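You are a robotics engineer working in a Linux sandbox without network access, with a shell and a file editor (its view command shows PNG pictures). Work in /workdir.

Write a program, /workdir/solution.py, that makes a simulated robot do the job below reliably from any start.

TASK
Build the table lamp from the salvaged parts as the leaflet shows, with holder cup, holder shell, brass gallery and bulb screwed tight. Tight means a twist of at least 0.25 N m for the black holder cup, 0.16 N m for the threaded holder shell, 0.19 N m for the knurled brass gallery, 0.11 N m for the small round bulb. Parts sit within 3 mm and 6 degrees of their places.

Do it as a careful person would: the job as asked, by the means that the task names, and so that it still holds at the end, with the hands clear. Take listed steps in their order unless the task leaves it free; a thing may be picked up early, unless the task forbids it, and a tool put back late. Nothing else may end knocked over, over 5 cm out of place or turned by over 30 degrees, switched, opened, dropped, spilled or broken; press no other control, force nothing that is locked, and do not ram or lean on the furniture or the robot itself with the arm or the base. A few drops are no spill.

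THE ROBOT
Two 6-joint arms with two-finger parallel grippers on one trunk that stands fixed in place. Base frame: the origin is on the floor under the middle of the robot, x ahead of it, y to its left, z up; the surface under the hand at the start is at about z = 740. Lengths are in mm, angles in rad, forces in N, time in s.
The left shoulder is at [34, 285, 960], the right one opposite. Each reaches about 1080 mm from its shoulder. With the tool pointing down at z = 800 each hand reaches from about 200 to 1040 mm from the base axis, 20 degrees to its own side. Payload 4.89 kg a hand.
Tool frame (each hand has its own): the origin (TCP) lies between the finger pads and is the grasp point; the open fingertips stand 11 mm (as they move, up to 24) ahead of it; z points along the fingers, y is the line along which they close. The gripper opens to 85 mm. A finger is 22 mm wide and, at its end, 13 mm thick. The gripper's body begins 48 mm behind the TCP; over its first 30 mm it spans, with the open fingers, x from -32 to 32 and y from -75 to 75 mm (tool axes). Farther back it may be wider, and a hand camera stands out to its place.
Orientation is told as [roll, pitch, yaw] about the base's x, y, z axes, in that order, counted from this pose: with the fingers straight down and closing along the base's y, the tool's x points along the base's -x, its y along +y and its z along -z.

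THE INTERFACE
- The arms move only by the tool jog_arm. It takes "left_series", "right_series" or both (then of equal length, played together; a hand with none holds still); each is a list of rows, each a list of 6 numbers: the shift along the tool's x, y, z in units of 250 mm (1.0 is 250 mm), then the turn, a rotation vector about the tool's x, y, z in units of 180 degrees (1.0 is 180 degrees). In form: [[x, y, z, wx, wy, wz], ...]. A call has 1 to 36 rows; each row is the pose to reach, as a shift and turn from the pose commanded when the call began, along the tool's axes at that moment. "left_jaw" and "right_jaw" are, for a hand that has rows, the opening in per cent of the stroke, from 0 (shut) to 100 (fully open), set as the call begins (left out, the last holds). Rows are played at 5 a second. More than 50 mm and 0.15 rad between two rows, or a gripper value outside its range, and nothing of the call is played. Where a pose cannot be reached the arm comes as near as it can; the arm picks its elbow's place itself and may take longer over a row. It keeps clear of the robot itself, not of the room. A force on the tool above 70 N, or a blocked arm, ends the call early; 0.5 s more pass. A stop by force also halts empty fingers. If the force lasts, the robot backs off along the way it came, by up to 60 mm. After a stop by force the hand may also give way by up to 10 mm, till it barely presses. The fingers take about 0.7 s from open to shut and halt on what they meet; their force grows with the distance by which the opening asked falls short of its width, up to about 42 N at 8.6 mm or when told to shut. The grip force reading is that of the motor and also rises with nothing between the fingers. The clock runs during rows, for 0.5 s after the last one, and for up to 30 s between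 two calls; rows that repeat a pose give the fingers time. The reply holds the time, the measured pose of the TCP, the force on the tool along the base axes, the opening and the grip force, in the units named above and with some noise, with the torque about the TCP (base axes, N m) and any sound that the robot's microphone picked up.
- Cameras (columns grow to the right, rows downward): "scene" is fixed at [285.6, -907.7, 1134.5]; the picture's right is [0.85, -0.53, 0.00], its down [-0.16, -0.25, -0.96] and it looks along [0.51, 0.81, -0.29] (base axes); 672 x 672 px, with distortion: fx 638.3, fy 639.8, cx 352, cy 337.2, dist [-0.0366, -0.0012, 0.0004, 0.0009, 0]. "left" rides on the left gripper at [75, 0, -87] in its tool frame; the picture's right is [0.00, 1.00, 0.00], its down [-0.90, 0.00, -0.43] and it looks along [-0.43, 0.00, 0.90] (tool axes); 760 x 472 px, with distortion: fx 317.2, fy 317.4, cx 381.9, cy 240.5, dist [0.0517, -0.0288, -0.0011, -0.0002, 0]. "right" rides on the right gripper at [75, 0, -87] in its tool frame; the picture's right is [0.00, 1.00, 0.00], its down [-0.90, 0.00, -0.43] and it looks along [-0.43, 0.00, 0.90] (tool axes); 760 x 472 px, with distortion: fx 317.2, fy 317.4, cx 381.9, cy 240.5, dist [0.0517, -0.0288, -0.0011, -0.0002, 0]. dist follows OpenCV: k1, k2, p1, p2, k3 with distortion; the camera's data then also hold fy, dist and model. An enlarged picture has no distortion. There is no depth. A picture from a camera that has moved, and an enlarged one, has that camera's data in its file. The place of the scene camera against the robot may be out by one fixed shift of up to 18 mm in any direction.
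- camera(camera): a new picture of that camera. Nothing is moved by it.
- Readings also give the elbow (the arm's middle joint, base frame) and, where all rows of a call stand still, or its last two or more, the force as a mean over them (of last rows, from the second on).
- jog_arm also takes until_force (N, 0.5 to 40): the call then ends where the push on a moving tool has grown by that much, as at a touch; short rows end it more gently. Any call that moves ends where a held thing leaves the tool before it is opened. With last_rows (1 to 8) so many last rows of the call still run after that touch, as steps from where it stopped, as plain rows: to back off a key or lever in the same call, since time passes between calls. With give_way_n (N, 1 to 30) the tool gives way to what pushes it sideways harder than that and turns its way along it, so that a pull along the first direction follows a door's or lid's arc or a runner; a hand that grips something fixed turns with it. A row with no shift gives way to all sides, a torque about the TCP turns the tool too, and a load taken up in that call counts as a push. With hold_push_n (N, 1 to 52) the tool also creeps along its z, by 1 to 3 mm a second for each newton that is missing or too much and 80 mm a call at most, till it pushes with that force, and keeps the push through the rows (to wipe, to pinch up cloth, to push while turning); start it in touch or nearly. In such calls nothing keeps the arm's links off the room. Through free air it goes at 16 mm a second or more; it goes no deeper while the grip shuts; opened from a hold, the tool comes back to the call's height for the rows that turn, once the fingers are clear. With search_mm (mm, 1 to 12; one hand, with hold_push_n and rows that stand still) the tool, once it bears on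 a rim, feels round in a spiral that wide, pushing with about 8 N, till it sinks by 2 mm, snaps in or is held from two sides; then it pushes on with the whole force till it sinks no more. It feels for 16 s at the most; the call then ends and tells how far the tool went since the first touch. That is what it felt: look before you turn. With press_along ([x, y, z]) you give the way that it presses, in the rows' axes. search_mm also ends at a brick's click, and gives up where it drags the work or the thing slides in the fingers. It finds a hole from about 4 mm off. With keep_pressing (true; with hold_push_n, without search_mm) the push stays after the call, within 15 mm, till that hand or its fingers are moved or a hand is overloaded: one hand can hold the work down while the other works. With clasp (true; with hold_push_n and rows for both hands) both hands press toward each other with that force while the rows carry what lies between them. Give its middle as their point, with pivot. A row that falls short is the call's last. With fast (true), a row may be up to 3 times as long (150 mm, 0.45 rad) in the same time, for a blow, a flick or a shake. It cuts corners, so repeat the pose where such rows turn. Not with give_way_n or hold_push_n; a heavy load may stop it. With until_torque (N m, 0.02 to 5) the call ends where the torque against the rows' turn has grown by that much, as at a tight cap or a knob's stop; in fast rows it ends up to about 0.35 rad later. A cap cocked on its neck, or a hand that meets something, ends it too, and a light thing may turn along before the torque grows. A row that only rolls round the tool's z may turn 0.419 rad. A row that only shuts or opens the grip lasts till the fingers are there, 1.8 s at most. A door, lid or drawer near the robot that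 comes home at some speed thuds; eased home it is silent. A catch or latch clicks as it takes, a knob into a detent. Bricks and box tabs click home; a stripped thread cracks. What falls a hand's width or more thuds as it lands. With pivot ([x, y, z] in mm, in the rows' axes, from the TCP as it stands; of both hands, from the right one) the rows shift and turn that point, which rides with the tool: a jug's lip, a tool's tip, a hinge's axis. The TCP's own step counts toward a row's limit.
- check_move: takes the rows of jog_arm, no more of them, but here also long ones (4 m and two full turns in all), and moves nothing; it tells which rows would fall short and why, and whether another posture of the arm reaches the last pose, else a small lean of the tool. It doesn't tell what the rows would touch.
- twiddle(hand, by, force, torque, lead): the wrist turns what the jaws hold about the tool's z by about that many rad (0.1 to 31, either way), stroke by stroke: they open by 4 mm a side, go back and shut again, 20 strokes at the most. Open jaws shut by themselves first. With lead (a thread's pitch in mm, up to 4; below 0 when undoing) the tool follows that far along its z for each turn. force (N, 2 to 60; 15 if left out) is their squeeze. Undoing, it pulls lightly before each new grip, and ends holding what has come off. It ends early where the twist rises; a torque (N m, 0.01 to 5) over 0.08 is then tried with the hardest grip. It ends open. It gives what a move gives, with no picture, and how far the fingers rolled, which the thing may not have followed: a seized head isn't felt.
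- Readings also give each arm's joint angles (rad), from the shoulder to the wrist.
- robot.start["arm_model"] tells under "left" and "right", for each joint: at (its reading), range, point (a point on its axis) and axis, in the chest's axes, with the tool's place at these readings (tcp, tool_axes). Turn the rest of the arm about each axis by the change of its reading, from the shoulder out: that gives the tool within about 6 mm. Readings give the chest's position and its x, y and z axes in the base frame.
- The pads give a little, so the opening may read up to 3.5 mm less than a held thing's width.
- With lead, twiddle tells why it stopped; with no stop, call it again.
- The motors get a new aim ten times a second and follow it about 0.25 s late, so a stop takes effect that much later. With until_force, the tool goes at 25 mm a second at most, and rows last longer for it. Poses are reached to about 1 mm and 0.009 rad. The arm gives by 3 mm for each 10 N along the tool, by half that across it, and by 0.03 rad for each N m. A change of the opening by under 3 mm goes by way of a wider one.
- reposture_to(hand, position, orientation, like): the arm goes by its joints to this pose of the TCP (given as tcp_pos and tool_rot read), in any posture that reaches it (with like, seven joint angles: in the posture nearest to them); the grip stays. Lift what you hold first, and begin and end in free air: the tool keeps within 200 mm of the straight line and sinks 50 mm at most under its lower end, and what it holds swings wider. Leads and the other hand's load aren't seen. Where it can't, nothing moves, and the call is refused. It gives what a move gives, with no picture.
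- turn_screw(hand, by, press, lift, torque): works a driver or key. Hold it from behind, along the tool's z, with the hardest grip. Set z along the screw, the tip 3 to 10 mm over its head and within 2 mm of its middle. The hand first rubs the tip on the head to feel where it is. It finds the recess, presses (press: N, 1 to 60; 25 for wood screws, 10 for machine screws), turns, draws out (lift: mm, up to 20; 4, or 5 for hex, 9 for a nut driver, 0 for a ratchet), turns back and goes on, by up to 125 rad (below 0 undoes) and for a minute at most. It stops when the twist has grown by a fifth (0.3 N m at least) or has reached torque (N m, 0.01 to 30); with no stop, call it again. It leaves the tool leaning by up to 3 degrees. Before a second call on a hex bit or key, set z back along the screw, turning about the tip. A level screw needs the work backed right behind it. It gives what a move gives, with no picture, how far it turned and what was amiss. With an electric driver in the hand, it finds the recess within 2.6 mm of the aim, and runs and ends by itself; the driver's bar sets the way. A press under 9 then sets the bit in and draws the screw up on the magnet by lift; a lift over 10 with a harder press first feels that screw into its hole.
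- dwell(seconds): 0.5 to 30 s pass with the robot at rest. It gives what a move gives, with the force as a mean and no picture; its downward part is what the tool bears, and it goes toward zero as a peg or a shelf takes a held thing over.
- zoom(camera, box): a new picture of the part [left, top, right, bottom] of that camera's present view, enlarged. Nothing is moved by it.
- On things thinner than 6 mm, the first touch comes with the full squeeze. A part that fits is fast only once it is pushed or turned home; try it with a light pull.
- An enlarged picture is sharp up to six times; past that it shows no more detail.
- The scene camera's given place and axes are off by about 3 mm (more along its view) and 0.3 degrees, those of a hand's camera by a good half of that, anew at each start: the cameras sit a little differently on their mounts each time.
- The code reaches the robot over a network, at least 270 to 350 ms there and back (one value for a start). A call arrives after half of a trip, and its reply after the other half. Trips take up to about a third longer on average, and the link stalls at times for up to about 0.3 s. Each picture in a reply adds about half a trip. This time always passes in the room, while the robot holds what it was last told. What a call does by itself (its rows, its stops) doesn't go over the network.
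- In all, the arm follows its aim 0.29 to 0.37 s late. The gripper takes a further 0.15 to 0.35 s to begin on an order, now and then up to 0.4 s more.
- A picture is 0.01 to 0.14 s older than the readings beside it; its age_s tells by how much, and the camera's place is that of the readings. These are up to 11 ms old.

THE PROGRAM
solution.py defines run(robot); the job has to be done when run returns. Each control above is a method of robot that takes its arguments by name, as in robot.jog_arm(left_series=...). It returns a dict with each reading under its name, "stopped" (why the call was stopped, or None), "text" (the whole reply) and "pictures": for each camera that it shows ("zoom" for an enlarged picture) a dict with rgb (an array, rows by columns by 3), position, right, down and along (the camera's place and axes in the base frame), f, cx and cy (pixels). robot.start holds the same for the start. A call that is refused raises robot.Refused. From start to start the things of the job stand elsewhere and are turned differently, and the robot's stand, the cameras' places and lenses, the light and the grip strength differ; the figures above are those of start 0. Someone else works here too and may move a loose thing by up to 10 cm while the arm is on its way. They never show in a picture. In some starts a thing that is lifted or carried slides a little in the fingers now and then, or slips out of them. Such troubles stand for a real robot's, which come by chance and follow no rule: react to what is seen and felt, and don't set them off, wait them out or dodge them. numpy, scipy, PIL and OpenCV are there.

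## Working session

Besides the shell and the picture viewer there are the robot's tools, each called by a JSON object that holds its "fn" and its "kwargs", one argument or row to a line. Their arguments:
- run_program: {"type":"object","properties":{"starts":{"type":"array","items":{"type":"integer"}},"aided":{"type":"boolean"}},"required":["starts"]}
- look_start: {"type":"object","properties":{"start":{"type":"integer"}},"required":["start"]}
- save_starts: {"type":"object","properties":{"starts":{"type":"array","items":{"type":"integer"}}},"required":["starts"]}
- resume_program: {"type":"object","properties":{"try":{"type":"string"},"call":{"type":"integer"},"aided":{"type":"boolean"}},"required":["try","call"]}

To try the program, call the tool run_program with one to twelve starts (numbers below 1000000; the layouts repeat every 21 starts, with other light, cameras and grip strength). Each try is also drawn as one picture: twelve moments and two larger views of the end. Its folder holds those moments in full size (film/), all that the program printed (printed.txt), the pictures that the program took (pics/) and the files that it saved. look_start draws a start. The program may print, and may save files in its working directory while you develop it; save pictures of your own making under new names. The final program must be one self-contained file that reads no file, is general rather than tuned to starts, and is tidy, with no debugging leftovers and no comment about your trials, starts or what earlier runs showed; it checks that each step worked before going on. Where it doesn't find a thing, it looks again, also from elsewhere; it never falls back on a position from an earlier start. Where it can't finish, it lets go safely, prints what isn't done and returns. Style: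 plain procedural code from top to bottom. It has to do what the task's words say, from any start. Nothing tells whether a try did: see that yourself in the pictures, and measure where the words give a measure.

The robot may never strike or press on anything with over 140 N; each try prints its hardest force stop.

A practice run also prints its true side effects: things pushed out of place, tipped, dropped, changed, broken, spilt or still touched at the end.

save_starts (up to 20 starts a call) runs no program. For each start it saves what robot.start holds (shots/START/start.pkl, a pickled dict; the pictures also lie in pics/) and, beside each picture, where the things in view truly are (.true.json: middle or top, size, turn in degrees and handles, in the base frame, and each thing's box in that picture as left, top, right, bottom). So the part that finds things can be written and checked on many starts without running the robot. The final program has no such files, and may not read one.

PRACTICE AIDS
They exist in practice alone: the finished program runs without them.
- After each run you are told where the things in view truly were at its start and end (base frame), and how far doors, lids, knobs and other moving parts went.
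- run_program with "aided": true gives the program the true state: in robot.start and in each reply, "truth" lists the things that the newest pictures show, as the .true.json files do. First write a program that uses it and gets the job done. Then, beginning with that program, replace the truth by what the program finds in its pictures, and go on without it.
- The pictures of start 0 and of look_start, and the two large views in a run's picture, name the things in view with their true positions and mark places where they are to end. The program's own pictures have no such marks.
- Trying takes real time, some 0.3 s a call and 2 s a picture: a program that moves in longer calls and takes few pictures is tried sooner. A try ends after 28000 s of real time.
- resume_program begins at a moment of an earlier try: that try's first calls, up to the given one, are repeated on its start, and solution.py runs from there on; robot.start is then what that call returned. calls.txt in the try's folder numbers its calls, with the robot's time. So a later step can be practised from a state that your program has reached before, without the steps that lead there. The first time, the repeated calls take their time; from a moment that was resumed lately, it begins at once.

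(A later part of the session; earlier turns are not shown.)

```bash
cd /workdir && ls && cat build.sh && wc -l src/* && diff -r src src_v5 | head -400
```

```text
build.sh
data
dev
mont.py
pics
runs
shots
solution.py
solution_v5.py.bak
src
src_v1
src_v2
src_v3
src_v4
src_v5
start0
truth.py
#!/bin/sh
# usage: build.sh [extra files...]  (no argument: the plain program)
cd /workdir; cat src/[a-z]_*.py "$@" > solution.py; python3 -m pyflakes solution.py 2>/dev/null; python3 -c "import ast;ast.parse(open('solution.py').read())"; wc -l solution.py
   97 src/a_parts.py
  248 src/b_vision.py
   84 src/c_find.py
   71 src/d_kin.py
  207 src/e_plan.py
  149 src/f_move.py
  426 src/g_task.py
 1282 total
diff -r src/a_parts.py src_v5/a_parts.py
76,80d75
< def full_height(name):
<     """The height with the base's rod counted in."""
<     return ROD_TOP if name == "base" else height(name)
< 
< 
diff -r src/e_plan.py src_v5/e_plan.py
6d5
< NOWHERE = np.array([0, 5000, TABLE])
49c48
<     return max(100, full_height(name) + 35) - PARTS[name]["tips"][0]
---
>     return max(100, (ROD_TOP if name == "base" else height(name)) + 35) - PARTS[name]["tips"][0]
158,166d156
< def supposing(changes, test):
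<     """What test() gives if things stood at other spots."""
<     known = dict(spots)
<     spots.update(changes)
<     answer = test()
<     spots.update(known)
<     return answer
< 
< 
168c158
<     """Hand, grip pose and the nearest new spot for a part such that suits() holds; None if there is none."""
---
>     """Hand, grip pose and the nearest new spot for a thing such that suits() holds; None if there is none."""
171,207c161,170
<     for spot in free_spots(name, spots[name])[:400 if picks else 0]:
<         if supposing({name: spot}, suits):
<             for _, grip, hand in picks:
<                 if plan_pick(hand, name, spot, grip[4])[0] > 12:
<                     return hand, grip, spot
<     return None
< 
< 
< def in_the_way(goal):
<     """What the base comes too near when it slides straight to goal: loose parts by name, all else as "other"."""
<     line = np.linspace(spots["base"], goal, 12)
<     rooms = {name: np.linalg.norm(line - spots[name], axis=1) - footprint(name) for name in spots if name != "base"}
<     rooms["other"] = ndimage.map_coordinates(table_room, ((line[:, :2] - GRID[0, 0]) / CELL).T, order=1) + 10
<     return [name for name, room in rooms.items() if room.min() < min(room[0] - 1, radius("base") + 15)]
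< 
< 
< def plan_slide(suits):
<     """Hand, grip pose and goal for sliding the lamp so that suits() holds; None if there is none.
< 
<     The goal is near and has few loose parts in the way.
<     """
<     start = spots["base"]
<     goals = [np.r_[place, TABLE] for place in GRID[::4, ::4].reshape(-1, 2)]
<     ways = [(goal, in_the_way(goal)) for goal in goals if 10 < np.linalg.norm(goal - start) < 220]
<     for goal, things in sorted(ways, key=lambda way: np.linalg.norm(way[0] - start) + 120 * len(way[1])):
<         if "other" in things or not supposing({**dict.fromkeys(things, NOWHERE), "base": goal}, suits):
<             continue
<         for tilt in PARTS["base"]["tilts"]:
<             grip = holding_pose(grip_offset("base", tilt), start, TURNS, tilt)
<             stations = [shifted(grip, (goal - start) * share + UP * rise)
<                         for share in (0, 0.5, 1) for rise in (0, hover_height("base"))]
<             plans = [(*best_turn(hand, stations, opening("base"), posts(without=["base", *things])), hand)
<                      for hand in HANDS]
<             score, pose, hand = max(plans, key=lambda plan: plan[0])
<             if score > 12:
<                 return hand, pose, goal
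<     return None
---
>     old = spots[name]
>     try:
>         for spot in free_spots(name, old)[:400 if picks else 0]:
>             spots[name] = spot
>             if suits():
>                 for _, grip, hand in picks:
>                     if plan_pick(hand, name, spot, grip[4])[0] > 12:
>                         return hand, grip, spot
>     finally:
>         spots[name] = old
diff -r src/g_task.py src_v5/g_task.py
144c144
<     near = full_height(name) + 10 - PARTS[name]["tips"][bool(tilt)]
---
>     near = (ROD_TOP if name == "base" else height(name)) + 10 - PARTS[name]["tips"][bool(tilt)]
201c201
<     let_go(hand, name, TABLE + full_height(name))
---
>     let_go(hand, name, TABLE + (ROD_TOP if name == "base" else height(name)))
225,226c225,226
<     """Moves a part to the nearest spot with which suits() holds. Tells whether there is such a spot."""
<     plan = plan_shift(name, suits)
---
>     """Moves a thing to the nearest spot with which suits() holds. Tells whether there is such a spot."""
>     plan = plan_shift(name, suits) if name != "base" or "ball" not in built else None
234,255d233
< def slide_lamp(suits):
<     """Slides the lamp to a spot with which suits() holds, or first clears the way. Tells whether there is a way.
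< 
<     The base is too heavy to carry by its thin rod, so the hand only takes most of its weight off the table.
<     """
<     plan = plan_slide(suits) if "ball" not in built else None
<     if not plan:
<         return False
<     hand, grip, goal = plan
<     if in_the_way(goal):
<         name = in_the_way(goal)[0]
<         return shift(name, lambda: name not in in_the_way(goal) and np.linalg.norm(spots[name] - goal) > 130)
<     if pick_up(hand, "base", grip):
<         eased, way = shifted(pose_of(hand), UP * 4), (goal - load_spot()) * [1, 1, 0]
<         go(hand, eased)
<         go(hand, shifted(eased, way), step=5, until_force=12)
<         go(hand, shifted(pose_of(hand), -UP * 12), step=3, until_force=6)
<         spots["base"] = np.r_[load_spot()[:2], TABLE]
<         let_go(hand, "base", TABLE + ROD_TOP)
<     return True
< 
< 
261,266c239,247
<     for other in sorted(spots, key=lambda other: np.linalg.norm(spots[other] - spots[name])):
<         if other == "base":
<             moved = slide_lamp(suits)
<         else:
<             moved = (other == name or supposing({other: NOWHERE}, suits)) and shift(other, suits)
<         if moved:
---
>     if shift(name, suits):
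>         return
>     for other in sorted(spots, key=lambda other: np.linalg.norm(spots[other] - spots[name]))[1:]:
>         spot = spots[other]
>         if other != "base":
>             spots[other] = spot + [0, 5000, 0]
>         helps = other == "base" or suits()
>         spots[other] = spot
>         if helps and shift(other, suits):
361c342
<     if not lamp_in_reach(8) and slide_lamp(lambda: lamp_in_reach(20)):
---
>     if not lamp_in_reach(8) and shift("base", lambda: lamp_in_reach(20)):
```

```bash
cd /workdir && cat src/g_task.py
```

```text
# ---------------------------------------------------------------- keeping track of things

SURVEY = np.array([(780, 240, 1080, -130, 30), (820, 380, 1080, -70, 10), (740, 320, 1080, 0, 10),
                   (800, 120, 1080, 130, 30), (760, 400, 1080, 130, 20)], float)


def learn_table_tint(views):
    """Takes the table's colour in each hand camera, against which all colours are judged."""
    points = np.mgrid[720:950:10, -450:450:10, TABLE:TABLE + 1].T[0]
    for hand in HANDS:
        seen = [tints(view, project(view, points))[in_sight(view, project(view, points))]
                for view in views if view["hand"] == hand]
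        table_tint[hand] = np.median(np.concatenate(seen), 0)


def map_clutter(views):
    """Turns all on the table that is neither bare table nor a part into posts."""
    bare, top = table_top(views)
    top = ndimage.binary_erosion(top, iterations=4)
    other = top & ~bare
    for name, spot in spots.items():
        other &= np.linalg.norm(GRID - spot[:2], axis=2) > radius(name) + 10
    other = ndimage.binary_opening(other, iterations=2)
    depth = np.cumsum(other, 0) - np.maximum.accumulate(np.cumsum(other, 0) * ~other, 0)
    heights = np.minimum(10 + 2 * CELL * ndimage.maximum_filter(depth, (5, 31)), 280)
    labels, count = ndimage.label(other)
    small = np.bincount(labels.ravel())[labels] * CELL ** 2 < 80 ** 2
    heights = np.where(small, 35, heights)
    clutter[:] = [(*GRID[i, j], 10, TABLE + heights[i, j]) for i, j in np.argwhere(other) if i % 4 == 0 and j % 4 == 0]
    table_room[:] = ndimage.distance_transform_edt(top & ~other) * CELL


def survey(offset):
    """Looks over the table with both hands and finds the base, the loose parts and all that is in the way."""
    views = []
    for hand, side in HANDS.items():
        for pose in SURVEY:
            travel(hand, shifted(pose, [offset, 0, 0]) * [1, side, 1, side, 1])
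            views.append(look(hand))
    names = [name for name in PARTS if name not in built and name != load.get("name")]
    if not table_tint:
        learn_table_tint(views)
        for least in (0.2, 0.3):
            calibrate_cameras(views, find_parts(names, views, least=least))
    found = find_parts(names, views)
    for name in names:
        if name not in found or np.linalg.norm(found[name] - spots.get(name, found[name])) > 6:
            doubt(name)
    spots.update(found)
    map_clutter(views)


def need(*names):
    """Makes sure that it is known where these things stand, looking again from elsewhere if it isn't."""
    for offset in (0, -50, 40, None):
        missing = [name for name in names if name not in spots]
        if not missing:
            return True
        if offset is None:
            raise LookupError("can't find the " + " and the ".join(missing))
        survey(offset)


def still_there(name, view):
    """Measures a thing's spot anew in a view and tells whether it is about the same.

    If the thing is gone, it is looked for in all that the camera sees.
    """
    if edges(name, view, spots[name], 2)["seen"].mean() < 0.4:
        return True
    spot, share = fit_outline(name, [view], spots[name], reach=6)
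    if share > 0.35 and np.linalg.norm(spot - spots[name]) < 8:
        spots[name] = spot
        return True
    del spots[name]
    spots.update(find_parts([name], [look(view["hand"])], taken=list(spots.values())))
    doubt(name)
    return False


def check_lamp(hand):
    if not still_there("base", look(hand, spots["base"], 90)):
        raise RuntimeError("the lamp has been moved")


def hidden_by_lamp(middle, half_width, poses):
    """For each pose, whether the lamp stands between the camera and a place beside the lamp."""
    sight = middle + np.multiply.outer(np.linspace(0, 1, 20), poses[:, :3] + tool_axes(poses) @ CAMERA - middle)
    beside = np.linalg.norm(sight[..., :2] - spots["base"][:2], axis=2)
    return ((beside < np.minimum(half_width + 10, beside[0] - 5)) & (sight[..., 2] < TABLE + lamp_top() + 20)).any(0)


def views_around(middle, half_width):
    """Enlarged views of a point from up to three sides, taken one by one as they are asked for."""
    beside = holding_pose(np.array([25, 0, 178]), middle, TURNS, -30)
    hands = sorted(HANDS, key=lambda hand: np.linalg.norm(pose_of(hand)[:3] - middle))
    for side in sorted(np.split(beside, 3), key=lambda side: abs(side[6, 3] - pose_of(hands[0])[3])):
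        cost = np.where(hidden_by_lamp(middle, half_width, side), np.inf, 0.1 * abs(side[:, 3] - side[6, 3]))
        plans = [(*best_turn(hand, [side], 85, posts(), cost), hand) for hand in hands]
        score, pose, hand = max(plans, key=lambda plan: plan[0] + 10 * (plan[2] == hands[0]))
        if score > 10:
            travel(hand, pose)
            yield look(hand, middle, half_width)


def seen_on_lamp(name):
    """Tells whether the part is seen to sit on the lamp at the right height."""
    part = PARTS[name]
    bottom = spots["base"] + UP * part["rest" if "turns" in part else "seat"]
    for view in views_around(bottom + UP * height(name) / 2, extent(name) + 15):
        spot, share = fit_outline(name, [view], bottom, reach=4, springs=(30, 30, 0.02))
        if marked(name, view, bottom) > 0.7 or share > 0.45 and abs(spot[2] - bottom[2]) < 3:
            return True
        check_lamp(view["hand"])
    return False


# ---------------------------------------------------------------- handling

def close_on(hand, name, grip, bottom, lean=0):
    """Lowers the open hand to the grip pose and shuts it. Tells whether it has the thing."""
    if not go(hand, shifted(grip, UP * 2), until_force=8):
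        settle(hand, grip, 0.7)
        set_jaws(hand, 0)
        if abs(gap_of(hand) - PARTS[name]["width"]) < (6 if lean else 3):
            tcp, axes = tool_of(hand)
            load.update(hand=hand, name=name, tilt=grip[4] + lean, offset=(bottom - tcp) @ axes * [1, 0, 1])
            del spots[name]
            return True
        set_jaws(hand, opening(name))
    doubt(name)
    go(hand, shifted(grip, UP * hover_height(name)))
    return False


def pick_up(hand, name, grip):
    """Goes to the thing, checks on the way down that it is still there, and grips it. Tells whether it has it."""
    turn, tilt = grip[3:]
    travel(hand, shifted(grip, UP * hover_height(name)), jaws=opening(name))
    if not still_there(name, look(hand)):
        return False
    near = full_height(name) + 10 - PARTS[name]["tips"][bool(tilt)]
    stopped = go(hand, holding_pose(grip_offset(name, tilt), spots[name] + UP * near, turn, tilt), step=20)
    if stopped or not still_there(name, look(hand, spots[name] + UP * height(name) / 2, radius(name) + 20)):
        go(hand, shifted(grip, UP * hover_height(name)))
        return False
    grip = holding_pose(grip_offset(name, tilt), spots[name], turn, tilt)
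    settle(hand, shifted(grip, UP * near), 1.0)
    return close_on(hand, name, grip, spots[name])


def load_spot():
    """Where the carried thing's bottom is."""
    tcp, axes = tool_of(load["hand"])
    return tcp + axes @ load["offset"]


def measure_load():
    """Looks where the carried part is in the fingers now; it may have slid down in them."""
    hand, name = load["hand"], load["name"]
    view = look(hand, load_spot() + UP * height(name) / 2, radius(name) + height(name) / 4 + 12)
    sideways = 0.05 if load["tilt"] else 3
    fits = [fit_outline(name, [view], load_spot() - UP * slide, 5, (sideways, sideways, 0.05)) for slide in (0, 6)]
    spot, share = max(fits, key=lambda fit: fit[1])
    if share > 0.3:
        tcp, axes = tool_of(hand)
        load["offset"] = (spot - tcp) @ axes


def let_go(hand, name, clear_level):
    """Opens the jaws and draws the hand back till the fingertips are above clear_level."""
    load.clear()
    set_jaws(hand, min(PARTS[name]["width"] + 12, 85))
    pose = pose_of(hand)
    if pose[4] > 10:
        pose = shifted(pose, -45 * tool_axes(pose)[:, 2])
        go(hand, pose, step=15)
    go(hand, shifted(pose, UP * max(clear_level + 25 - pose[2], 0)), step=25)


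def set_down(places):
    """Sets the carried thing on the first of these spots that the hand reaches, as upright as the hand can turn it."""
    hand, name, tilt = load["hand"], load["name"], min(load["tilt"], 65)
    axes = tool_axes(np.array([0, 0, 0, 0, tilt]))
    points = load_points() @ axes.T
    foot = np.r_[points.mean(0)[:2], points[:, 2].min()] @ axes
    for spot in places:
        score, pose = plan_pick(hand, name, spot, tilt, foot)
        if score > -np.inf:
            break
    else:
        raise RuntimeError("there is no free place for the " + name)
    go(hand, shifted(pose_of(hand), UP * 15), step=8)
    travel(hand, shifted(pose, UP * 50), low=True)
    go(hand, shifted(pose, -UP * 8), step=3, until_force=6)
    if pose_of(hand)[2] > pose[2] + 20:
        raise RuntimeError("something is in the way of the " + name)
    spots[name] = spot
    let_go(hand, name, TABLE + full_height(name))


def stand_up(name):
    """Looks closely at a part that has moved. If it has fallen, it is turned toward upright and set down again."""
    views = list(views_around(spots[name] + UP * radius(name), extent(name) + 25))
    spot, share = fit_posture(name, views, spots[name]) if views else (None, 0)
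    if share < 0.5:
        ruled_out[name].append(spots.pop(name))
        return
    spots[name], lean = under_middle(name, spot), np.degrees(np.arccos(np.clip(axis_of(spot)[2], -1, 1)))
    if lean < 10 and spot[2] < TABLE + 4:
        doubtful.remove(name)
        return
    score, hand, grip = plan_righting(name, spot, lean)
    if score == -np.inf:
        raise LookupError("can't get at the fallen " + name)
    travel(hand, shifted(grip, UP * 70), jaws=opening(name))
    settle(hand, shifted(grip, UP * min(extent(name) + 15, 70)), 1.0)
    if close_on(hand, name, grip, spot[:3], lean):
        set_down(free_spots(name, (spot[:3] + [780, 0, TABLE]) / 2, 70))


def shift(name, suits):
    """Moves a part to the nearest spot with which suits() holds. Tells whether there is such a spot."""
    plan = plan_shift(name, suits)
    if plan and name in doubtful:
        stand_up(name)
    elif plan and pick_up(plan[0], name, plan[1]):
        set_down([plan[2]])
    return bool(plan)


def slide_lamp(suits):
    """Slides the lamp to a spot with which suits() holds, or first clears the way. Tells whether there is a way.

    The base is too heavy to carry by its thin rod, so the hand only takes most of its weight off the table.
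    """
    plan = plan_slide(suits) if "ball" not in built else None
    if not plan:
        return False
    hand, grip, goal = plan
    if in_the_way(goal):
        name = in_the_way(goal)[0]
        return shift(name, lambda: name not in in_the_way(goal) and np.linalg.norm(spots[name] - goal) > 130)
    if pick_up(hand, "base", grip):
        eased, way = shifted(pose_of(hand), UP * 4), (goal - load_spot()) * [1, 1, 0]
        go(hand, eased)
        go(hand, shifted(eased, way), step=5, until_force=12)
        go(hand, shifted(pose_of(hand), -UP * 12), step=3, until_force=6)
        spots["base"] = np.r_[load_spot()[:2], TABLE]
        let_go(hand, "base", TABLE + ROD_TOP)
    return True


def make_way(name):
    """Moves the part, the lamp or a neighbour of theirs, so that the part can be taken to the lamp."""
    def suits():
        return plan_transfer(name, spots["base"])[0] > 15 and lamp_in_reach(2)

    for other in sorted(spots, key=lambda other: np.linalg.norm(spots[other] - spots[name])):
        if other == "base":
            moved = slide_lamp(suits)
        else:
            moved = (other == name or supposing({other: NOWHERE}, suits)) and shift(other, suits)
        if moved:
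            return
    raise LookupError("can't get at the " + name)


# ---------------------------------------------------------------- building

def lower_onto_lamp():
    """Lowers the carried part till it rests, feeling for the way where it bears on a rim. Tells whether it does."""
    hand, part = load["hand"], PARTS[load["name"]]
    entry, rest = TABLE + part["entry"], TABLE + part.get("rest", part["seat"])
    touched = go(hand, shifted(pose_of(hand), UP * (entry - 7 - load_spot()[2])), step=3, until_force=4)
    for searches in range(4):
        if rest + 2 < load_spot()[2] < entry - 3.5 or not (touched or searches):
            go(hand, shifted(pose_of(hand), UP * (rest - 10 - load_spot()[2])), step=5, until_force=6, give_way_n=2)
        if load_spot()[2] < rest + 3 or searches == 3:
            return load_spot()[2] < rest + 3
        jog(hand, np.zeros((5, 6)), hold_push_n=8, search_mm=4, press_along=(-UP @ tool_of(hand)[1]).tolist())


def put_on():
    """Carries the part over the lamp, sets it on and lets go."""
    hand, name, tilt = load["hand"], load["name"], load["tilt"]
    part = PARTS[name]
    go(hand, shifted(pose_of(hand), UP * hover_height(name)), step=20)
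    for _ in range(4):
        need("base")
        score, home = plan_place(hand, name, spots["base"], tilt)
        if score == -np.inf:
            break
        over = holding_pose(load["offset"], spots["base"] + UP * (part["entry"] + 22), home[3], tilt)
        travel(hand, shifted(over, 110 * backward(over)))
        if not still_there("base", look(hand, spots["base"], 90)):
            continue
        measure_load()
        go(hand, holding_pose(load["offset"], spots["base"] + UP * (part["entry"] + 15), home[3], tilt))
        settle(hand, holding_pose(load["offset"], spots["base"] + UP * (part["entry"] + 5), home[3], tilt), 0.4)
        if lower_onto_lamp():
            let_go(hand, name, TABLE + max(lamp_top(), top_on_lamp(name)))
            return
        go(hand, shifted(pose_of(hand), UP * (TABLE + part["entry"] + 20 - load_spot()[2])), step=5, give_way_n=2)
    raise RuntimeError("the %s doesn't go on the lamp" % name)


def roll(hand, angle, row_angle=0.41, **options):
    """Rolls the hand about its own axis. Gives whether it was stopped early and the turns that it made."""
    rows = np.zeros((int(np.ceil(abs(angle) / row_angle)), 6))
    rows[:, 5] = np.linspace(0, angle, len(rows) + 1)[1:] / np.pi
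    before = pose_of(hand)[3]
    return jog(hand, rows, **options), (before - pose_of(hand)[3]) / 360


def screw_tight(name):
    """Turns the part down stroke by stroke, each centred anew on the lamp, and then slowly up to its torque."""
    part, offset = PARTS[name], grip_offset(name, 0)
    (tight, aim), wide = part["torque"], min(part["width"] + 16, 85)
    margin, hand = plan_screwing(name, spots["base"])
    if margin < 0:
        raise LookupError("the lamp is out of reach")
    over = holding_pose(offset, spots["base"] + UP * (part["rest"] + height(name) + 12 - part["tips"][0]), 0, 0)
    over[3] = 160 - arm_at(hand, over)[1]
    travel(hand, over, jaws=wide)
    stops = 0
    while turned.setdefault(name, 0.0) < part["turns"] + 2:
        check_lamp(hand)
        level = np.interp(turned[name], [0, part["turns"]], [part["rest"], part["seat"]])
        settle(hand, holding_pose(offset, spots["base"] + UP * level, over[3], 0))
        set_jaws(hand, 0)
        if abs(gap_of(hand) - part["width"]) > 3:
            raise RuntimeError("the fingers don't find the %s on the lamp" % name)
        if stops:
            stopped, stroke = roll(hand, 3.0, 0.1, hold_push_n=8, until_torque=aim)
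        else:
            stopped, stroke = roll(hand, 5.55, hold_push_n=5, until_torque=0.7 * aim)
        twist = -reading[hand + "_torque"][2]
        stops = stops + 1 if stopped else 0
        turned[name] += stroke
        if stops > 1 and turned[name] < part["turns"] - 0.4:
            turned[name] += roll(hand, -2 * np.pi * stroke - 0.01)[1]
            raise RuntimeError("the %s binds before it is home" % name)
        if stops > 3 or stops > 1 and twist > tight + 0.02:
            print("The %s is screwed home; the twist reads %.2f N m." % (name, twist))
            let_go(hand, name, TABLE + lamp_top())
            return
        set_jaws(hand, wide)
        roll(hand, -2 * np.pi * stroke - 0.01)
    raise LookupError("the %s turns without getting tight" % name)


def fetch(name):
    """Takes the part to the lamp, or first does what that needs."""
    need(name)
    if name in doubtful:
        stand_up(name)
        return
    if not lamp_in_reach(8) and slide_lamp(lambda: lamp_in_reach(20)):
        return
    score, hand, grip = plan_transfer(name, spots["base"])
    if score == -np.inf:
        make_way(name)
    elif pick_up(hand, name, grip):
        put_on()


def make_safe():
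    """Sets what is being carried down somewhere else, opens the jaws and lifts the hands gently clear of the lamp."""
    if load:
        here = load_spot()
        set_down([spot for spot in free_spots(load["name"], here) if np.linalg.norm((spot - here)[:2]) > 80])
    for hand in HANDS:
        set_jaws(hand, min(gap_of(hand) + 14, 85))
        go(hand, raised(hand, pose_of(hand), TABLE + lamp_top() + 40), until_force=6)


def advance(name):
    """Takes the next step toward getting the part on the lamp and tight. Tells whether it is."""
    need("base")
    if name not in built and name not in spots and seen_on_lamp(name):
        built.append(name)
    if name not in built:
        fetch(name)
    elif "turns" in PARTS[name]:
        screw_tight(name)
    return name in built


def park():
    for hand in HANDS:
        travel(hand, parking(hand))
    return True


def keep_at(step, *arguments, troubled=False):
    """Repeats a step till it tells that it is done, making things safe after each trouble."""
    for _ in range(24):
        try:
            if troubled:
                make_safe()
            troubled = False
            if step(*arguments):
                return True
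        except (RuntimeError, robot.Refused) as trouble:
            print("Trying again:", trouble)
            troubled = True
    return False


def run(real_robot):
    global robot
    robot = real_robot
    note(robot.start)
    to_do = list(PARTS)[1:]
    try:
        keep_at(need, *PARTS)
        while to_do and keep_at(advance, to_do[0]):
            del to_do[0]
    except Exception as trouble:
        print("Stopped:", trouble)
    if not keep_at(park, troubled=bool(to_do)):
        to_do.append("taking the hands away")
    print("Not done: " + ", ".join(to_do) if to_do else "The lamp is built.")
```

```bash
cd /workdir && cat src/a_parts.py src/e_plan.py src/f_move.py
```

```text
"""Builds the table lamp: finds the parts with the hand cameras, threads them on in the leaflet's
order, screws cup, shell, gallery and bulb tight and sets the shade on top.

Lengths are in mm. A pose is [x, y, z, azimuth, tilt], the angles in degrees; with a tilt the
fingers lean toward the camera's side, so that the camera is on top.
"""
import cv2
import numpy as np
from scipy import ndimage
from scipy.spatial.distance import cdist
from scipy.spatial.transform import Rotation

TABLE = 740.0
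UP = np.array([0.0, 0.0, 1.0])
HANDS = {"left": 1, "right": -1}


def arc(radius, height, half_width, half_height, first, last):
    angles = np.radians(np.linspace(first, last, 13))
    return list(zip(radius + half_width * np.cos(angles), height + half_height * np.sin(angles)))


# The parts in the leaflet's order. All are round; outline lists (radius, height) from the bottom up.
# width: what the jaws read on it. tips: how far over its bottom the fingertips end, upright and tilted.
# tilts: the hand's tilts that clear the rod. entry, rest, seat: heights over the table at which its
# bottom meets the lamp, may be let go and is home. turns: the length of its thread.
# mark: colour, radius and height of a ring that tells its top from its bottom. lying: its lean on its side.
# torque: the twist that makes it tight and the one to aim for, in N m.
PARTS = {
    "base": dict(colour="dark", outline=[(63.3, 0), (65, 4), (65, 8), (55, 13), (40, 17), (20, 21), (5, 22)],
                 width=9.6, tips=(112, 108), tilts=(0, 35, 50), seat=0),
    "foot cup": dict(colour="brass", outline=[(26.5, 0), (26.8, 1), (26.8, 9), (22, 10), (15, 11.5), (6.5, 12)],
                     width=52.8, tips=(1.5, 1.5), tilts=(50, 55), entry=152, seat=22),
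    "barrel": dict(colour="oak", outline=[(14.5, 0), (17.3, 4), (19, 10), (19.3, 15.4), (17.6, 20), (14.7, 24)],
                   width=38.5, tips=(3, 3), tilts=(40, 50), entry=152, seat=34),
    "reel": dict(colour="brown", outline=[(22.5, 0), (24.6, 2), (25.3, 5), (25.1, 23.3), (25, 26), (22.5, 28)],
                 width=51.5, tips=(3, 3), tilts=(40, 50), entry=152, seat=58),
    "disc": dict(colour="white", outline=[(18, 0), (19.9, 1.5), (20, 12), (18, 14)],
                 width=39.3, tips=(2, 2), tilts=(0, 35, 50), entry=152, seat=86),
    "ball": dict(colour="green", outline=arc(5.6, 14.4, 13.6, 13.1, -85, 85),
                 width=38.1, tips=(3, 3), tilts=(0, 35, 50), entry=152, seat=100),
    "sleeve": dict(colour="brass", outline=[(10, 0), (11, 1), (11, 13), (10, 14)],
                   width=22.0, tips=(2, 2), tilts=(0, 35, 50), entry=152, seat=128),
    "holder cup": dict(colour="dark", outline=[(11, 0), (17.9, 6.8), (20.4, 20.8), (17.2, 29)],
                       width=40.2, tips=(6, 5), tilts=(0, 35, 50), entry=152, rest=146, seat=142,
                       turns=4.0, torque=(0.25, 0.35)),
    "insert": dict(colour="porcelain", outline=[(14, 0), (15, 1), (15, 25), (14, 26)],
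                   width=30.1, tips=(14, 14), tilts=(0, 35, 50), entry=171, rest=157, seat=152,
                   mark=("brass", 9.5, 26)),
    "shell": dict(colour="dark", outline=[(20.2, 0), (22, 10), (22.9, 13.5), (20.6, 36), (19.2, 38.6)],
                  width=40.9, tips=(16, 15), tilts=(0, 35, 50), entry=178, rest=169, seat=164,
                  turns=3.0, torque=(0.16, 0.24), mark=("dark", 22, 13)),
    "gallery": dict(colour="brass", outline=[(28.3, 0), (28.9, 9), (25, 16.6)],
                    width=57.4, tips=(2, 1.5), tilts=(0, 35, 50), entry=202, rest=185, seat=179,
                    turns=2.5, torque=(0.19, 0.27)),
    "bulb": dict(colour="white", outline=arc(0, 49.9, 22.4, 22.6, -50, 85),
                 width=44.4, tips=(31, 31), tilts=(0, 35, 50), entry=202, rest=189, seat=181,
                 turns=2.0, torque=(0.11, 0.17), mark=("white", 8, 15), lying=79),
    "shade": dict(colour="cream", outline=[(28.8, 0), (29, 79.5)],
                  width=57.8, tips=(50, 48), tilts=(0, 35, 50), entry=253, seat=189),
}
SAME_BOTH_WAYS = ("barrel", "reel", "disc", "ball", "sleeve", "shade")
ROD_TOP = 152
CONTRAST = np.array([[1, 1, 1], [6, -6, 0], [0, 6, -6]], np.float32).T
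MOUNT_SPREAD = np.array([2, 2, 2, .004, .004, .004])


def radius(name):
    return max(r for r, _ in PARTS[name]["outline"])


def height(name):
    return max(z for _, z in PARTS[name]["outline"])


def full_height(name):
    """The height with the base's rod counted in."""
    return ROD_TOP if name == "base" else height(name)


def extent(name):
    """The radius of a ball that holds the part, however it lies."""
    return np.hypot(radius(name), height(name) / 2)


# What the program knows as it goes along.
robot = None
reading = {}       # the newest readings
mount_error = {hand: np.zeros(6) for hand in HANDS}   # each hand camera's shift and turn on its mount
table_tint = {}    # the table's colour in each hand camera
spots = {}         # the bottom's middle of the base and of each part that is still loose
doubtful = set()   # the loose parts that have moved, and so may have fallen over
ruled_out = {name: [] for name in PARTS}   # spots where a closer look didn't show the part
built = []         # the parts that are on the lamp
turned = {}        # how many turns each threaded part has made
clutter = []       # other things on the table, as posts
load = {}          # what is being carried: hand, name, tilt and its bottom's offset in the tool frame


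# ---------------------------------------------------------------- planning

TURNS = np.arange(-180, 180, 10)
NOWHERE = np.array([0, 5000, TABLE])


def unwound(hand, poses):
    """The same poses, their azimuths counted the way the last joint has to get there."""
    out = poses[..., :2] - shoulder(hand)[:2]
    near = np.degrees(np.arctan2(out[..., 1], out[..., 0])) + arm_at(hand, poses)[1]
    poses = np.array(poses, float)
    poses[..., 3] = near + (poses[..., 3] - near + 180) % 360 - 180
    return poses


def shifted(pose, by):
    pose = np.array(pose, float)
    pose[..., :3] += by
    return pose


def grip_offset(name, tilt):
    """Where the part's bottom is in the tool frame when it is held as planned."""
    part = PARTS[name]
    corner = np.array([-11.0 if tilt else 0.0, 0.0, fingertip(part["width"])])
    return corner - part["tips"][bool(tilt)] * UP @ tool_axes(np.array([0, 0, 0, 0, tilt]))


def holding_pose(offset, bottom, turn, tilt):
    """The pose, or one for each turn, that puts the point at offset in the tool frame on bottom."""
    pose = np.stack(np.broadcast_arrays(0.0, 0.0, 0.0, turn, tilt), -1)
    return shifted(pose, bottom - tool_axes(pose) @ offset)


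def backward(pose):
    """The level direction from the fingers to the wrist; none for an upright hand."""
    turn = np.radians(pose[..., 3])
    return np.stack([np.cos(turn), np.sin(turn), 0 * turn], -1) * (pose[..., 4:] > 10)


def opening(name):
    return min(PARTS[name]["width"] + 18, 85)


def hover_height(name):
    """How far over its grip the hand looks at a part."""
    return max(100, full_height(name) + 35) - PARTS[name]["tips"][0]


def stacked():
    """The parts that are on the lamp, or may be because it isn't known where else they are."""
    return [name for name in list(PARTS)[1:] if name not in spots and name != load.get("name")]


def top_on_lamp(name):
    return PARTS[name]["seat"] + height(name) + 8


def lamp_top():
    return max([ROD_TOP] + [top_on_lamp(name) for name in stacked()])


def posts(without=()):
    """All that stands on the table as upright cylinders [x, y, radius, top]."""
    found = [(*spot[:2], footprint(name), TABLE + (2 * extent(name) if name in doubtful else height(name)))
             for name, spot in spots.items() if name not in without]
    if "base" in spots and "base" not in without:
        found.append((*spots["base"][:2], 5, TABLE + ROD_TOP))
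        found += [(*spots["base"][:2], radius(name), TABLE + top_on_lamp(name)) for name in stacked()]
    return np.array(found + clutter).reshape(-1, 4)


def best_turn(hand, stations, gap, obstacles, cost=None):
    """Of poses for each turn at several stations: the roomiest turn's score and its pose at the first."""
    near = obstacles[np.linalg.norm(obstacles[:, :2] - stations[0][0, :2], axis=1) < 520]
    room = np.min([clearance(hand, poses, gap, near) for poses in stations], 0)
    spare = np.min([arm_at(hand, poses)[0] for poses in stations], 0)
    poses = unwound(hand, stations[0])
    cost = 0.02 * abs(poses[:, 3] - pose_of(hand)[3]) if cost is None else cost
    score = np.where(room > 3, np.minimum(room, 25) + 0.4 * np.minimum(spare, 30) - cost, -np.inf)
    return score.max(), poses[score.argmax()]


def plan_pick(hand, name, spot, tilt, offset=None):
    """Score and pose for gripping or setting down the thing at a spot on the table."""
    grip = holding_pose(grip_offset(name, tilt) if offset is None else offset, spot, TURNS, tilt)
    stations = [shifted(grip, UP * hover_height(name) * share) for share in (0, 0.3, 0.6, 1)]
    return best_turn(hand, stations, opening(name), posts(without=[name]))


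def plan_righting(name, spot, lean):
    """Score, hand and grip pose for a fallen part: across its axis, leaning toward its top as far as there is room."""
    axis, part = axis_of(spot), PARTS[name]
    waist = spot[:3] + axis * (part["tips"][1] + 12)
    turns = np.arange(-180, 180, 5)
    askew = abs(turns) * np.sin(np.radians(lean))
    turns, askew = turns[askew < 16] + np.degrees(np.arctan2(-axis[1], -axis[0])), askew[askew < 16]
    plans = []
    for tilt in range(-45, 51, 5):
        lowest = waist[2] - 6 * np.cos(np.radians(tilt)) - 11 * np.sin(np.radians(abs(tilt)))
        grip = holding_pose(UP * (fingertip(part["width"]) - 6), waist + UP * max(TABLE + 2 - lowest, 0), turns, tilt)
        for hand in HANDS:
            stations = [shifted(grip, UP * rise) for rise in (0, 30, 70)]
            score, pose = best_turn(hand, stations, opening(name), posts(without=[name]), 1.5 * askew)
            plans.append((score - abs(tilt + lean - 55), hand, pose))
    return max(plans, key=lambda plan: plan[0])


def plan_place(hand, name, lamp, tilt):
    """Score and final pose for setting the part on a lamp standing there."""
    part = PARTS[name]
    home = holding_pose(grip_offset(name, tilt), lamp + UP * part["seat"], TURNS, tilt)
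    over = shifted(home, UP * (part["entry"] - part["seat"] + 20))
    stations = [home, shifted(home, 45 * backward(home)), (home + over) / 2, over, shifted(over, 110 * backward(over))]
    return best_turn(hand, stations, opening(name), posts(without=[name, "base"]))


def plan_screwing(name, lamp):
    """The margin (mm) and the hand that best reaches the part on the lamp, upright and all the way round."""
    grip = holding_pose(grip_offset(name, 0), lamp + UP * PARTS[name]["rest"], TURNS, 0)
    over = shifted(grip, UP * (height(name) - PARTS[name]["tips"][0] + 12))
    margins = []
    for hand in HANDS:
        room = np.sort(clearance(hand, grip, opening(name), posts(without=[name, "base"])))[3]
        margins.append((min(room, arm_at(hand, over)[0].min() - 6), hand))
    return max(margins)


def lamp_in_reach(margin):
    """Tells whether all threaded parts can be turned where the lamp stands."""
    return all(plan_screwing(name, spots["base"])[0] > margin for name in PARTS if "turns" in PARTS[name])


def plan_transfer(name, lamp):
    """The score, hand and grip pose with which the part is best taken to a lamp standing there."""
    plans = []
    for hand in HANDS:
        for rank, tilt in enumerate(PARTS[name]["tilts"]):
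            pick, grip = plan_pick(hand, name, spots[name], tilt)
            if pick > -np.inf:
                plans.append((min(pick, plan_place(hand, name, lamp, tilt)[0]) - 6 * rank, hand, grip))
    return max(plans, key=lambda plan: plan[0], default=(-np.inf, None, None))


def free_spots(name, near, wish=20):
    """Spots on the table with room for the thing: first those that are near and have the margin wished for."""
    places, room = GRID[::5, ::5].reshape(-1, 2), table_room[::5, ::5].ravel() + 10
    for other, spot in spots.items():
        if other != name:
            room = np.minimum(room, np.linalg.norm(places - spot[:2], axis=1) - footprint(other))
    margin = room - footprint(name)
    cost = np.linalg.norm(places - near[:2], axis=1) + 4 * np.maximum(wish - margin, 0)
    return [np.r_[places[k], TABLE] for k in np.argsort(cost) if margin[k] > 20]


def supposing(changes, test):
    """What test() gives if things stood at other spots."""
    known = dict(spots)
    spots.update(changes)
    answer = test()
    spots.update(known)
    return answer


def plan_shift(name, suits):
    """Hand, grip pose and the nearest new spot for a part such that suits() holds; None if there is none."""
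    picks = [(*plan_pick(hand, name, spots[name], tilt), hand) for hand in HANDS for tilt in (0, 35, 50)]
    picks = sorted((pick for pick in picks if pick[0] > -np.inf), key=lambda pick: 0.2 * pick[1][4] - pick[0])
    for spot in free_spots(name, spots[name])[:400 if picks else 0]:
        if supposing({name: spot}, suits):
            for _, grip, hand in picks:
                if plan_pick(hand, name, spot, grip[4])[0] > 12:
                    return hand, grip, spot
    return None


def in_the_way(goal):
    """What the base comes too near when it slides straight to goal: loose parts by name, all else as "other"."""
    line = np.linspace(spots["base"], goal, 12)
    rooms = {name: np.linalg.norm(line - spots[name], axis=1) - footprint(name) for name in spots if name != "base"}
    rooms["other"] = ndimage.map_coordinates(table_room, ((line[:, :2] - GRID[0, 0]) / CELL).T, order=1) + 10
    return [name for name, room in rooms.items() if room.min() < min(room[0] - 1, radius("base") + 15)]


def plan_slide(suits):
    """Hand, grip pose and goal for sliding the lamp so that suits() holds; None if there is none.

    The goal is near and has few loose parts in the way.
    """
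    start = spots["base"]
    goals = [np.r_[place, TABLE] for place in GRID[::4, ::4].reshape(-1, 2)]
    ways = [(goal, in_the_way(goal)) for goal in goals if 10 < np.linalg.norm(goal - start) < 220]
    for goal, things in sorted(ways, key=lambda way: np.linalg.norm(way[0] - start) + 120 * len(way[1])):
        if "other" in things or not supposing({**dict.fromkeys(things, NOWHERE), "base": goal}, suits):
            continue
        for tilt in PARTS["base"]["tilts"]:
            grip = holding_pose(grip_offset("base", tilt), start, TURNS, tilt)
            stations = [shifted(grip, (goal - start) * share + UP * rise)
                        for share in (0, 0.5, 1) for rise in (0, hover_height("base"))]
            plans = [(*best_turn(hand, stations, opening("base"), posts(without=["base", *things])), hand)
                     for hand in HANDS]
            score, pose, hand = max(plans, key=lambda plan: plan[0])
            if score > 12:
                return hand, pose, goal
    return None


# ---------------------------------------------------------------- moving

def note(reply):
    """Keeps a reply's readings and tells whether the call was stopped early."""
    reading.update((key, value) for key, value in reply.items() if key != "pictures")
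    return bool(reply["stopped"])


def tool_of(hand):
    """The measured TCP and tool axes."""
    axes = Rotation.from_euler("xyz", reading[hand + "_tool_rot"]).as_matrix() * [-1, 1, -1]
    return np.array(reading[hand + "_tcp_pos"], float), axes


def pose_of(hand):
    tcp, axes = tool_of(hand)
    angles = np.degrees([np.arctan2(-axes[0, 1], axes[1, 1]), np.arctan2(axes[2, 0], -axes[2, 2])])
    return unwound(hand, np.r_[tcp, angles])


def gap_of(hand):
    return reading[hand + "_finger_gap"]


def doubt(name):
    """Notes that a part may have fallen over. The base is too low and heavy for that."""
    if name != "base":
        doubtful.add(name)


def jog(hand, rows, jaws=None, **options):
    """Plays rows on one hand, with the jaws set to that many mm. Tells whether it was stopped early."""
    if jaws is not None:
        options[hand + "_jaw"] = float(np.clip(jaws / 0.85, 0, 100))
    stopped = note(robot.jog_arm(**{hand + "_series": np.asarray(rows, float).tolist()}, **options))
    if load.get("hand") == hand and gap_of(hand) < 0.75 * PARTS[load["name"]]["width"]:
        name = load["name"]
        load.clear()
        doubt(name)
        raise RuntimeError("the %s slipped out of the fingers" % name)
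    return stopped


def set_jaws(hand, gap):
    jog(hand, np.zeros((1, 6)), jaws=gap)


def steps_through(poses, step=40):
    """Poses along straight lines through the given ones, each within one row of the one before."""
    path = []
    for start, end in zip(poses, poses[1:]):
        count = int(np.ceil(max(np.linalg.norm((end - start)[:3]) / step, np.linalg.norm((end - start)[3:]) / 7, 1)))
        path += [start + (end - start) * k / count for k in range(1, count + 1)]


def go(hand, *poses, step=40, jaws=None, **options):
    """Moves straight through the poses. Tells whether something stopped it."""
    path = steps_through([pose_of(hand), *poses], step)
    for first in range(0, len(path), 20):
        tcp, axes = tool_of(hand)
        part = np.vstack([steps_through([pose_of(hand), path[first]], 1.1 * step), path[first + 1:first + 20]])
        turns = Rotation.from_matrix(axes.T @ tool_axes(part)).as_rotvec()
        stopped = jog(hand, np.c_[(part[:, :3] - tcp) @ axes / 250, turns / np.pi], jaws=jaws, **options)
        if stopped or np.linalg.norm(tool_of(hand)[0] - part[-1, :3]) > 20:
            return True
    return False


def settle(hand, pose, within=0.5):
    """Goes to a pose nearby and corrects till the readings agree with it."""
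    for _ in range(5):
        off = pose_of(hand) - pose
        if np.linalg.norm(off[:2]) < within and abs(off[2]) < 1.5 * within and abs(off[3:]).max() < 0.5:
            return
        go(hand, pose)


def raised(hand, pose, level):
    """The pose at this level or higher, drawn toward the shoulder as far as the reach demands."""
    pose = shifted(pose, UP * max(level - pose[2], 0))
    inward = (shoulder(hand) - pose[:3]) * [1, 1, 0]
    for _ in range(30):
        if arm_at(hand, pose)[0] < 20:
            pose = shifted(pose, 10 * inward / np.linalg.norm(inward))
    return unwound(hand, pose)


def routes(hand, start, goal, levels):
    """Ways up, across and down at each level: straight, and by a place near the robot where it can turn."""
    for level in levels:
        up, down = raised(hand, start, level), raised(hand, goal, level)
        hub = np.r_[720, (up[1] + down[1]) / 2 * 0.6 + 120 * HANDS[hand], max(up[2], down[2])]
        yield [up, down, goal]
        for tilt in (goal[4], 0):
            yield [up, np.r_[hub, (up[3] + down[3]) / 2, tilt], down, goal]
            yield [up, *(unwound(hand, np.r_[hub, np.clip(end[3], -130, 130), tilt]) for end in (up, down)), down, goal]


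def load_points():
    """The carried thing's surface in the tool frame."""
    return load["offset"] + solid(load["name"]) @ tool_axes(np.array([0, 0, 0, 0, load["tilt"]]))


def travel(hand, goal, jaws=85, low=False):
    """Moves up, over everything and down to the goal, with the other arm out of the way."""
    other = next(name for name in HANDS if name != hand)
    if np.linalg.norm(pose_of(other)[:3] - parking(other)[:3]) > 30 and np.any(goal != parking(hand)):
        travel(other, parking(other))
    start, goal, carried = pose_of(hand), unwound(hand, goal), np.zeros((0, 3))
    levels = TABLE + np.r_[[35, 75, 125] * low, lamp_top() + np.array([60, 25, 110])]
    if load.get("hand") == hand:
        carried, jaws = load_points()[::5], None
        levels = levels + np.linalg.norm(carried, axis=1).max() - 25
    gap, obstacles = max(gap_of(hand), jaws or 0), posts()
    enough = min(15, clearance(hand, np.array([start, goal]), gap, obstacles, carried).min() - 3)
    most_room, best = -np.inf, None
    for route in routes(hand, start, goal, levels):
        room = clearance(hand, steps_through([start, *route], 20), gap, obstacles, carried).min()
        if room > most_room:
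            most_room, best = room, route
        if room >= max(enough, 0):
            break
    if most_room < min(enough, 0) or arm_at(hand, goal)[0] < 0:
        raise RuntimeError("there is no clear way for the %s arm" % hand)
    if go(hand, *best, jaws=jaws):
        raise RuntimeError("the %s arm was stopped on its way: %s" % (hand, reading["stopped"]))


def parking(hand):
    return np.array([480, 480 * HANDS[hand], 1100, 0, 0], float)


def look(hand, point=None, half_width=None):
    """A new view from the hand's camera: all of it, or enlarged to half_width (mm) around a point."""
    tcp, axes = tool_of(hand)
    if point is None:
        picture = robot.camera(camera=hand)["pictures"][hand]
    else:
        lens = robot.start["pictures"][hand]
        size = np.array(lens["rgb"].shape[1::-1])
        x, y, depth = CAMERA_AXES @ ((point - tcp) @ axes - CAMERA)
        half = np.clip(lens["f"] * half_width / depth / size[1], 0.09, 0.5) * size
        middle = np.clip(lens["f"] * np.array([x, y]) / depth + [lens["cx"], lens["cy"]], half, size - half)
        box = np.r_[middle - half, middle + half].astype(int).tolist()
        picture = robot.zoom(camera=hand, box=box)["pictures"]["zoom"]
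    return make_view(hand, picture, tcp, axes, gap_of(hand))
```

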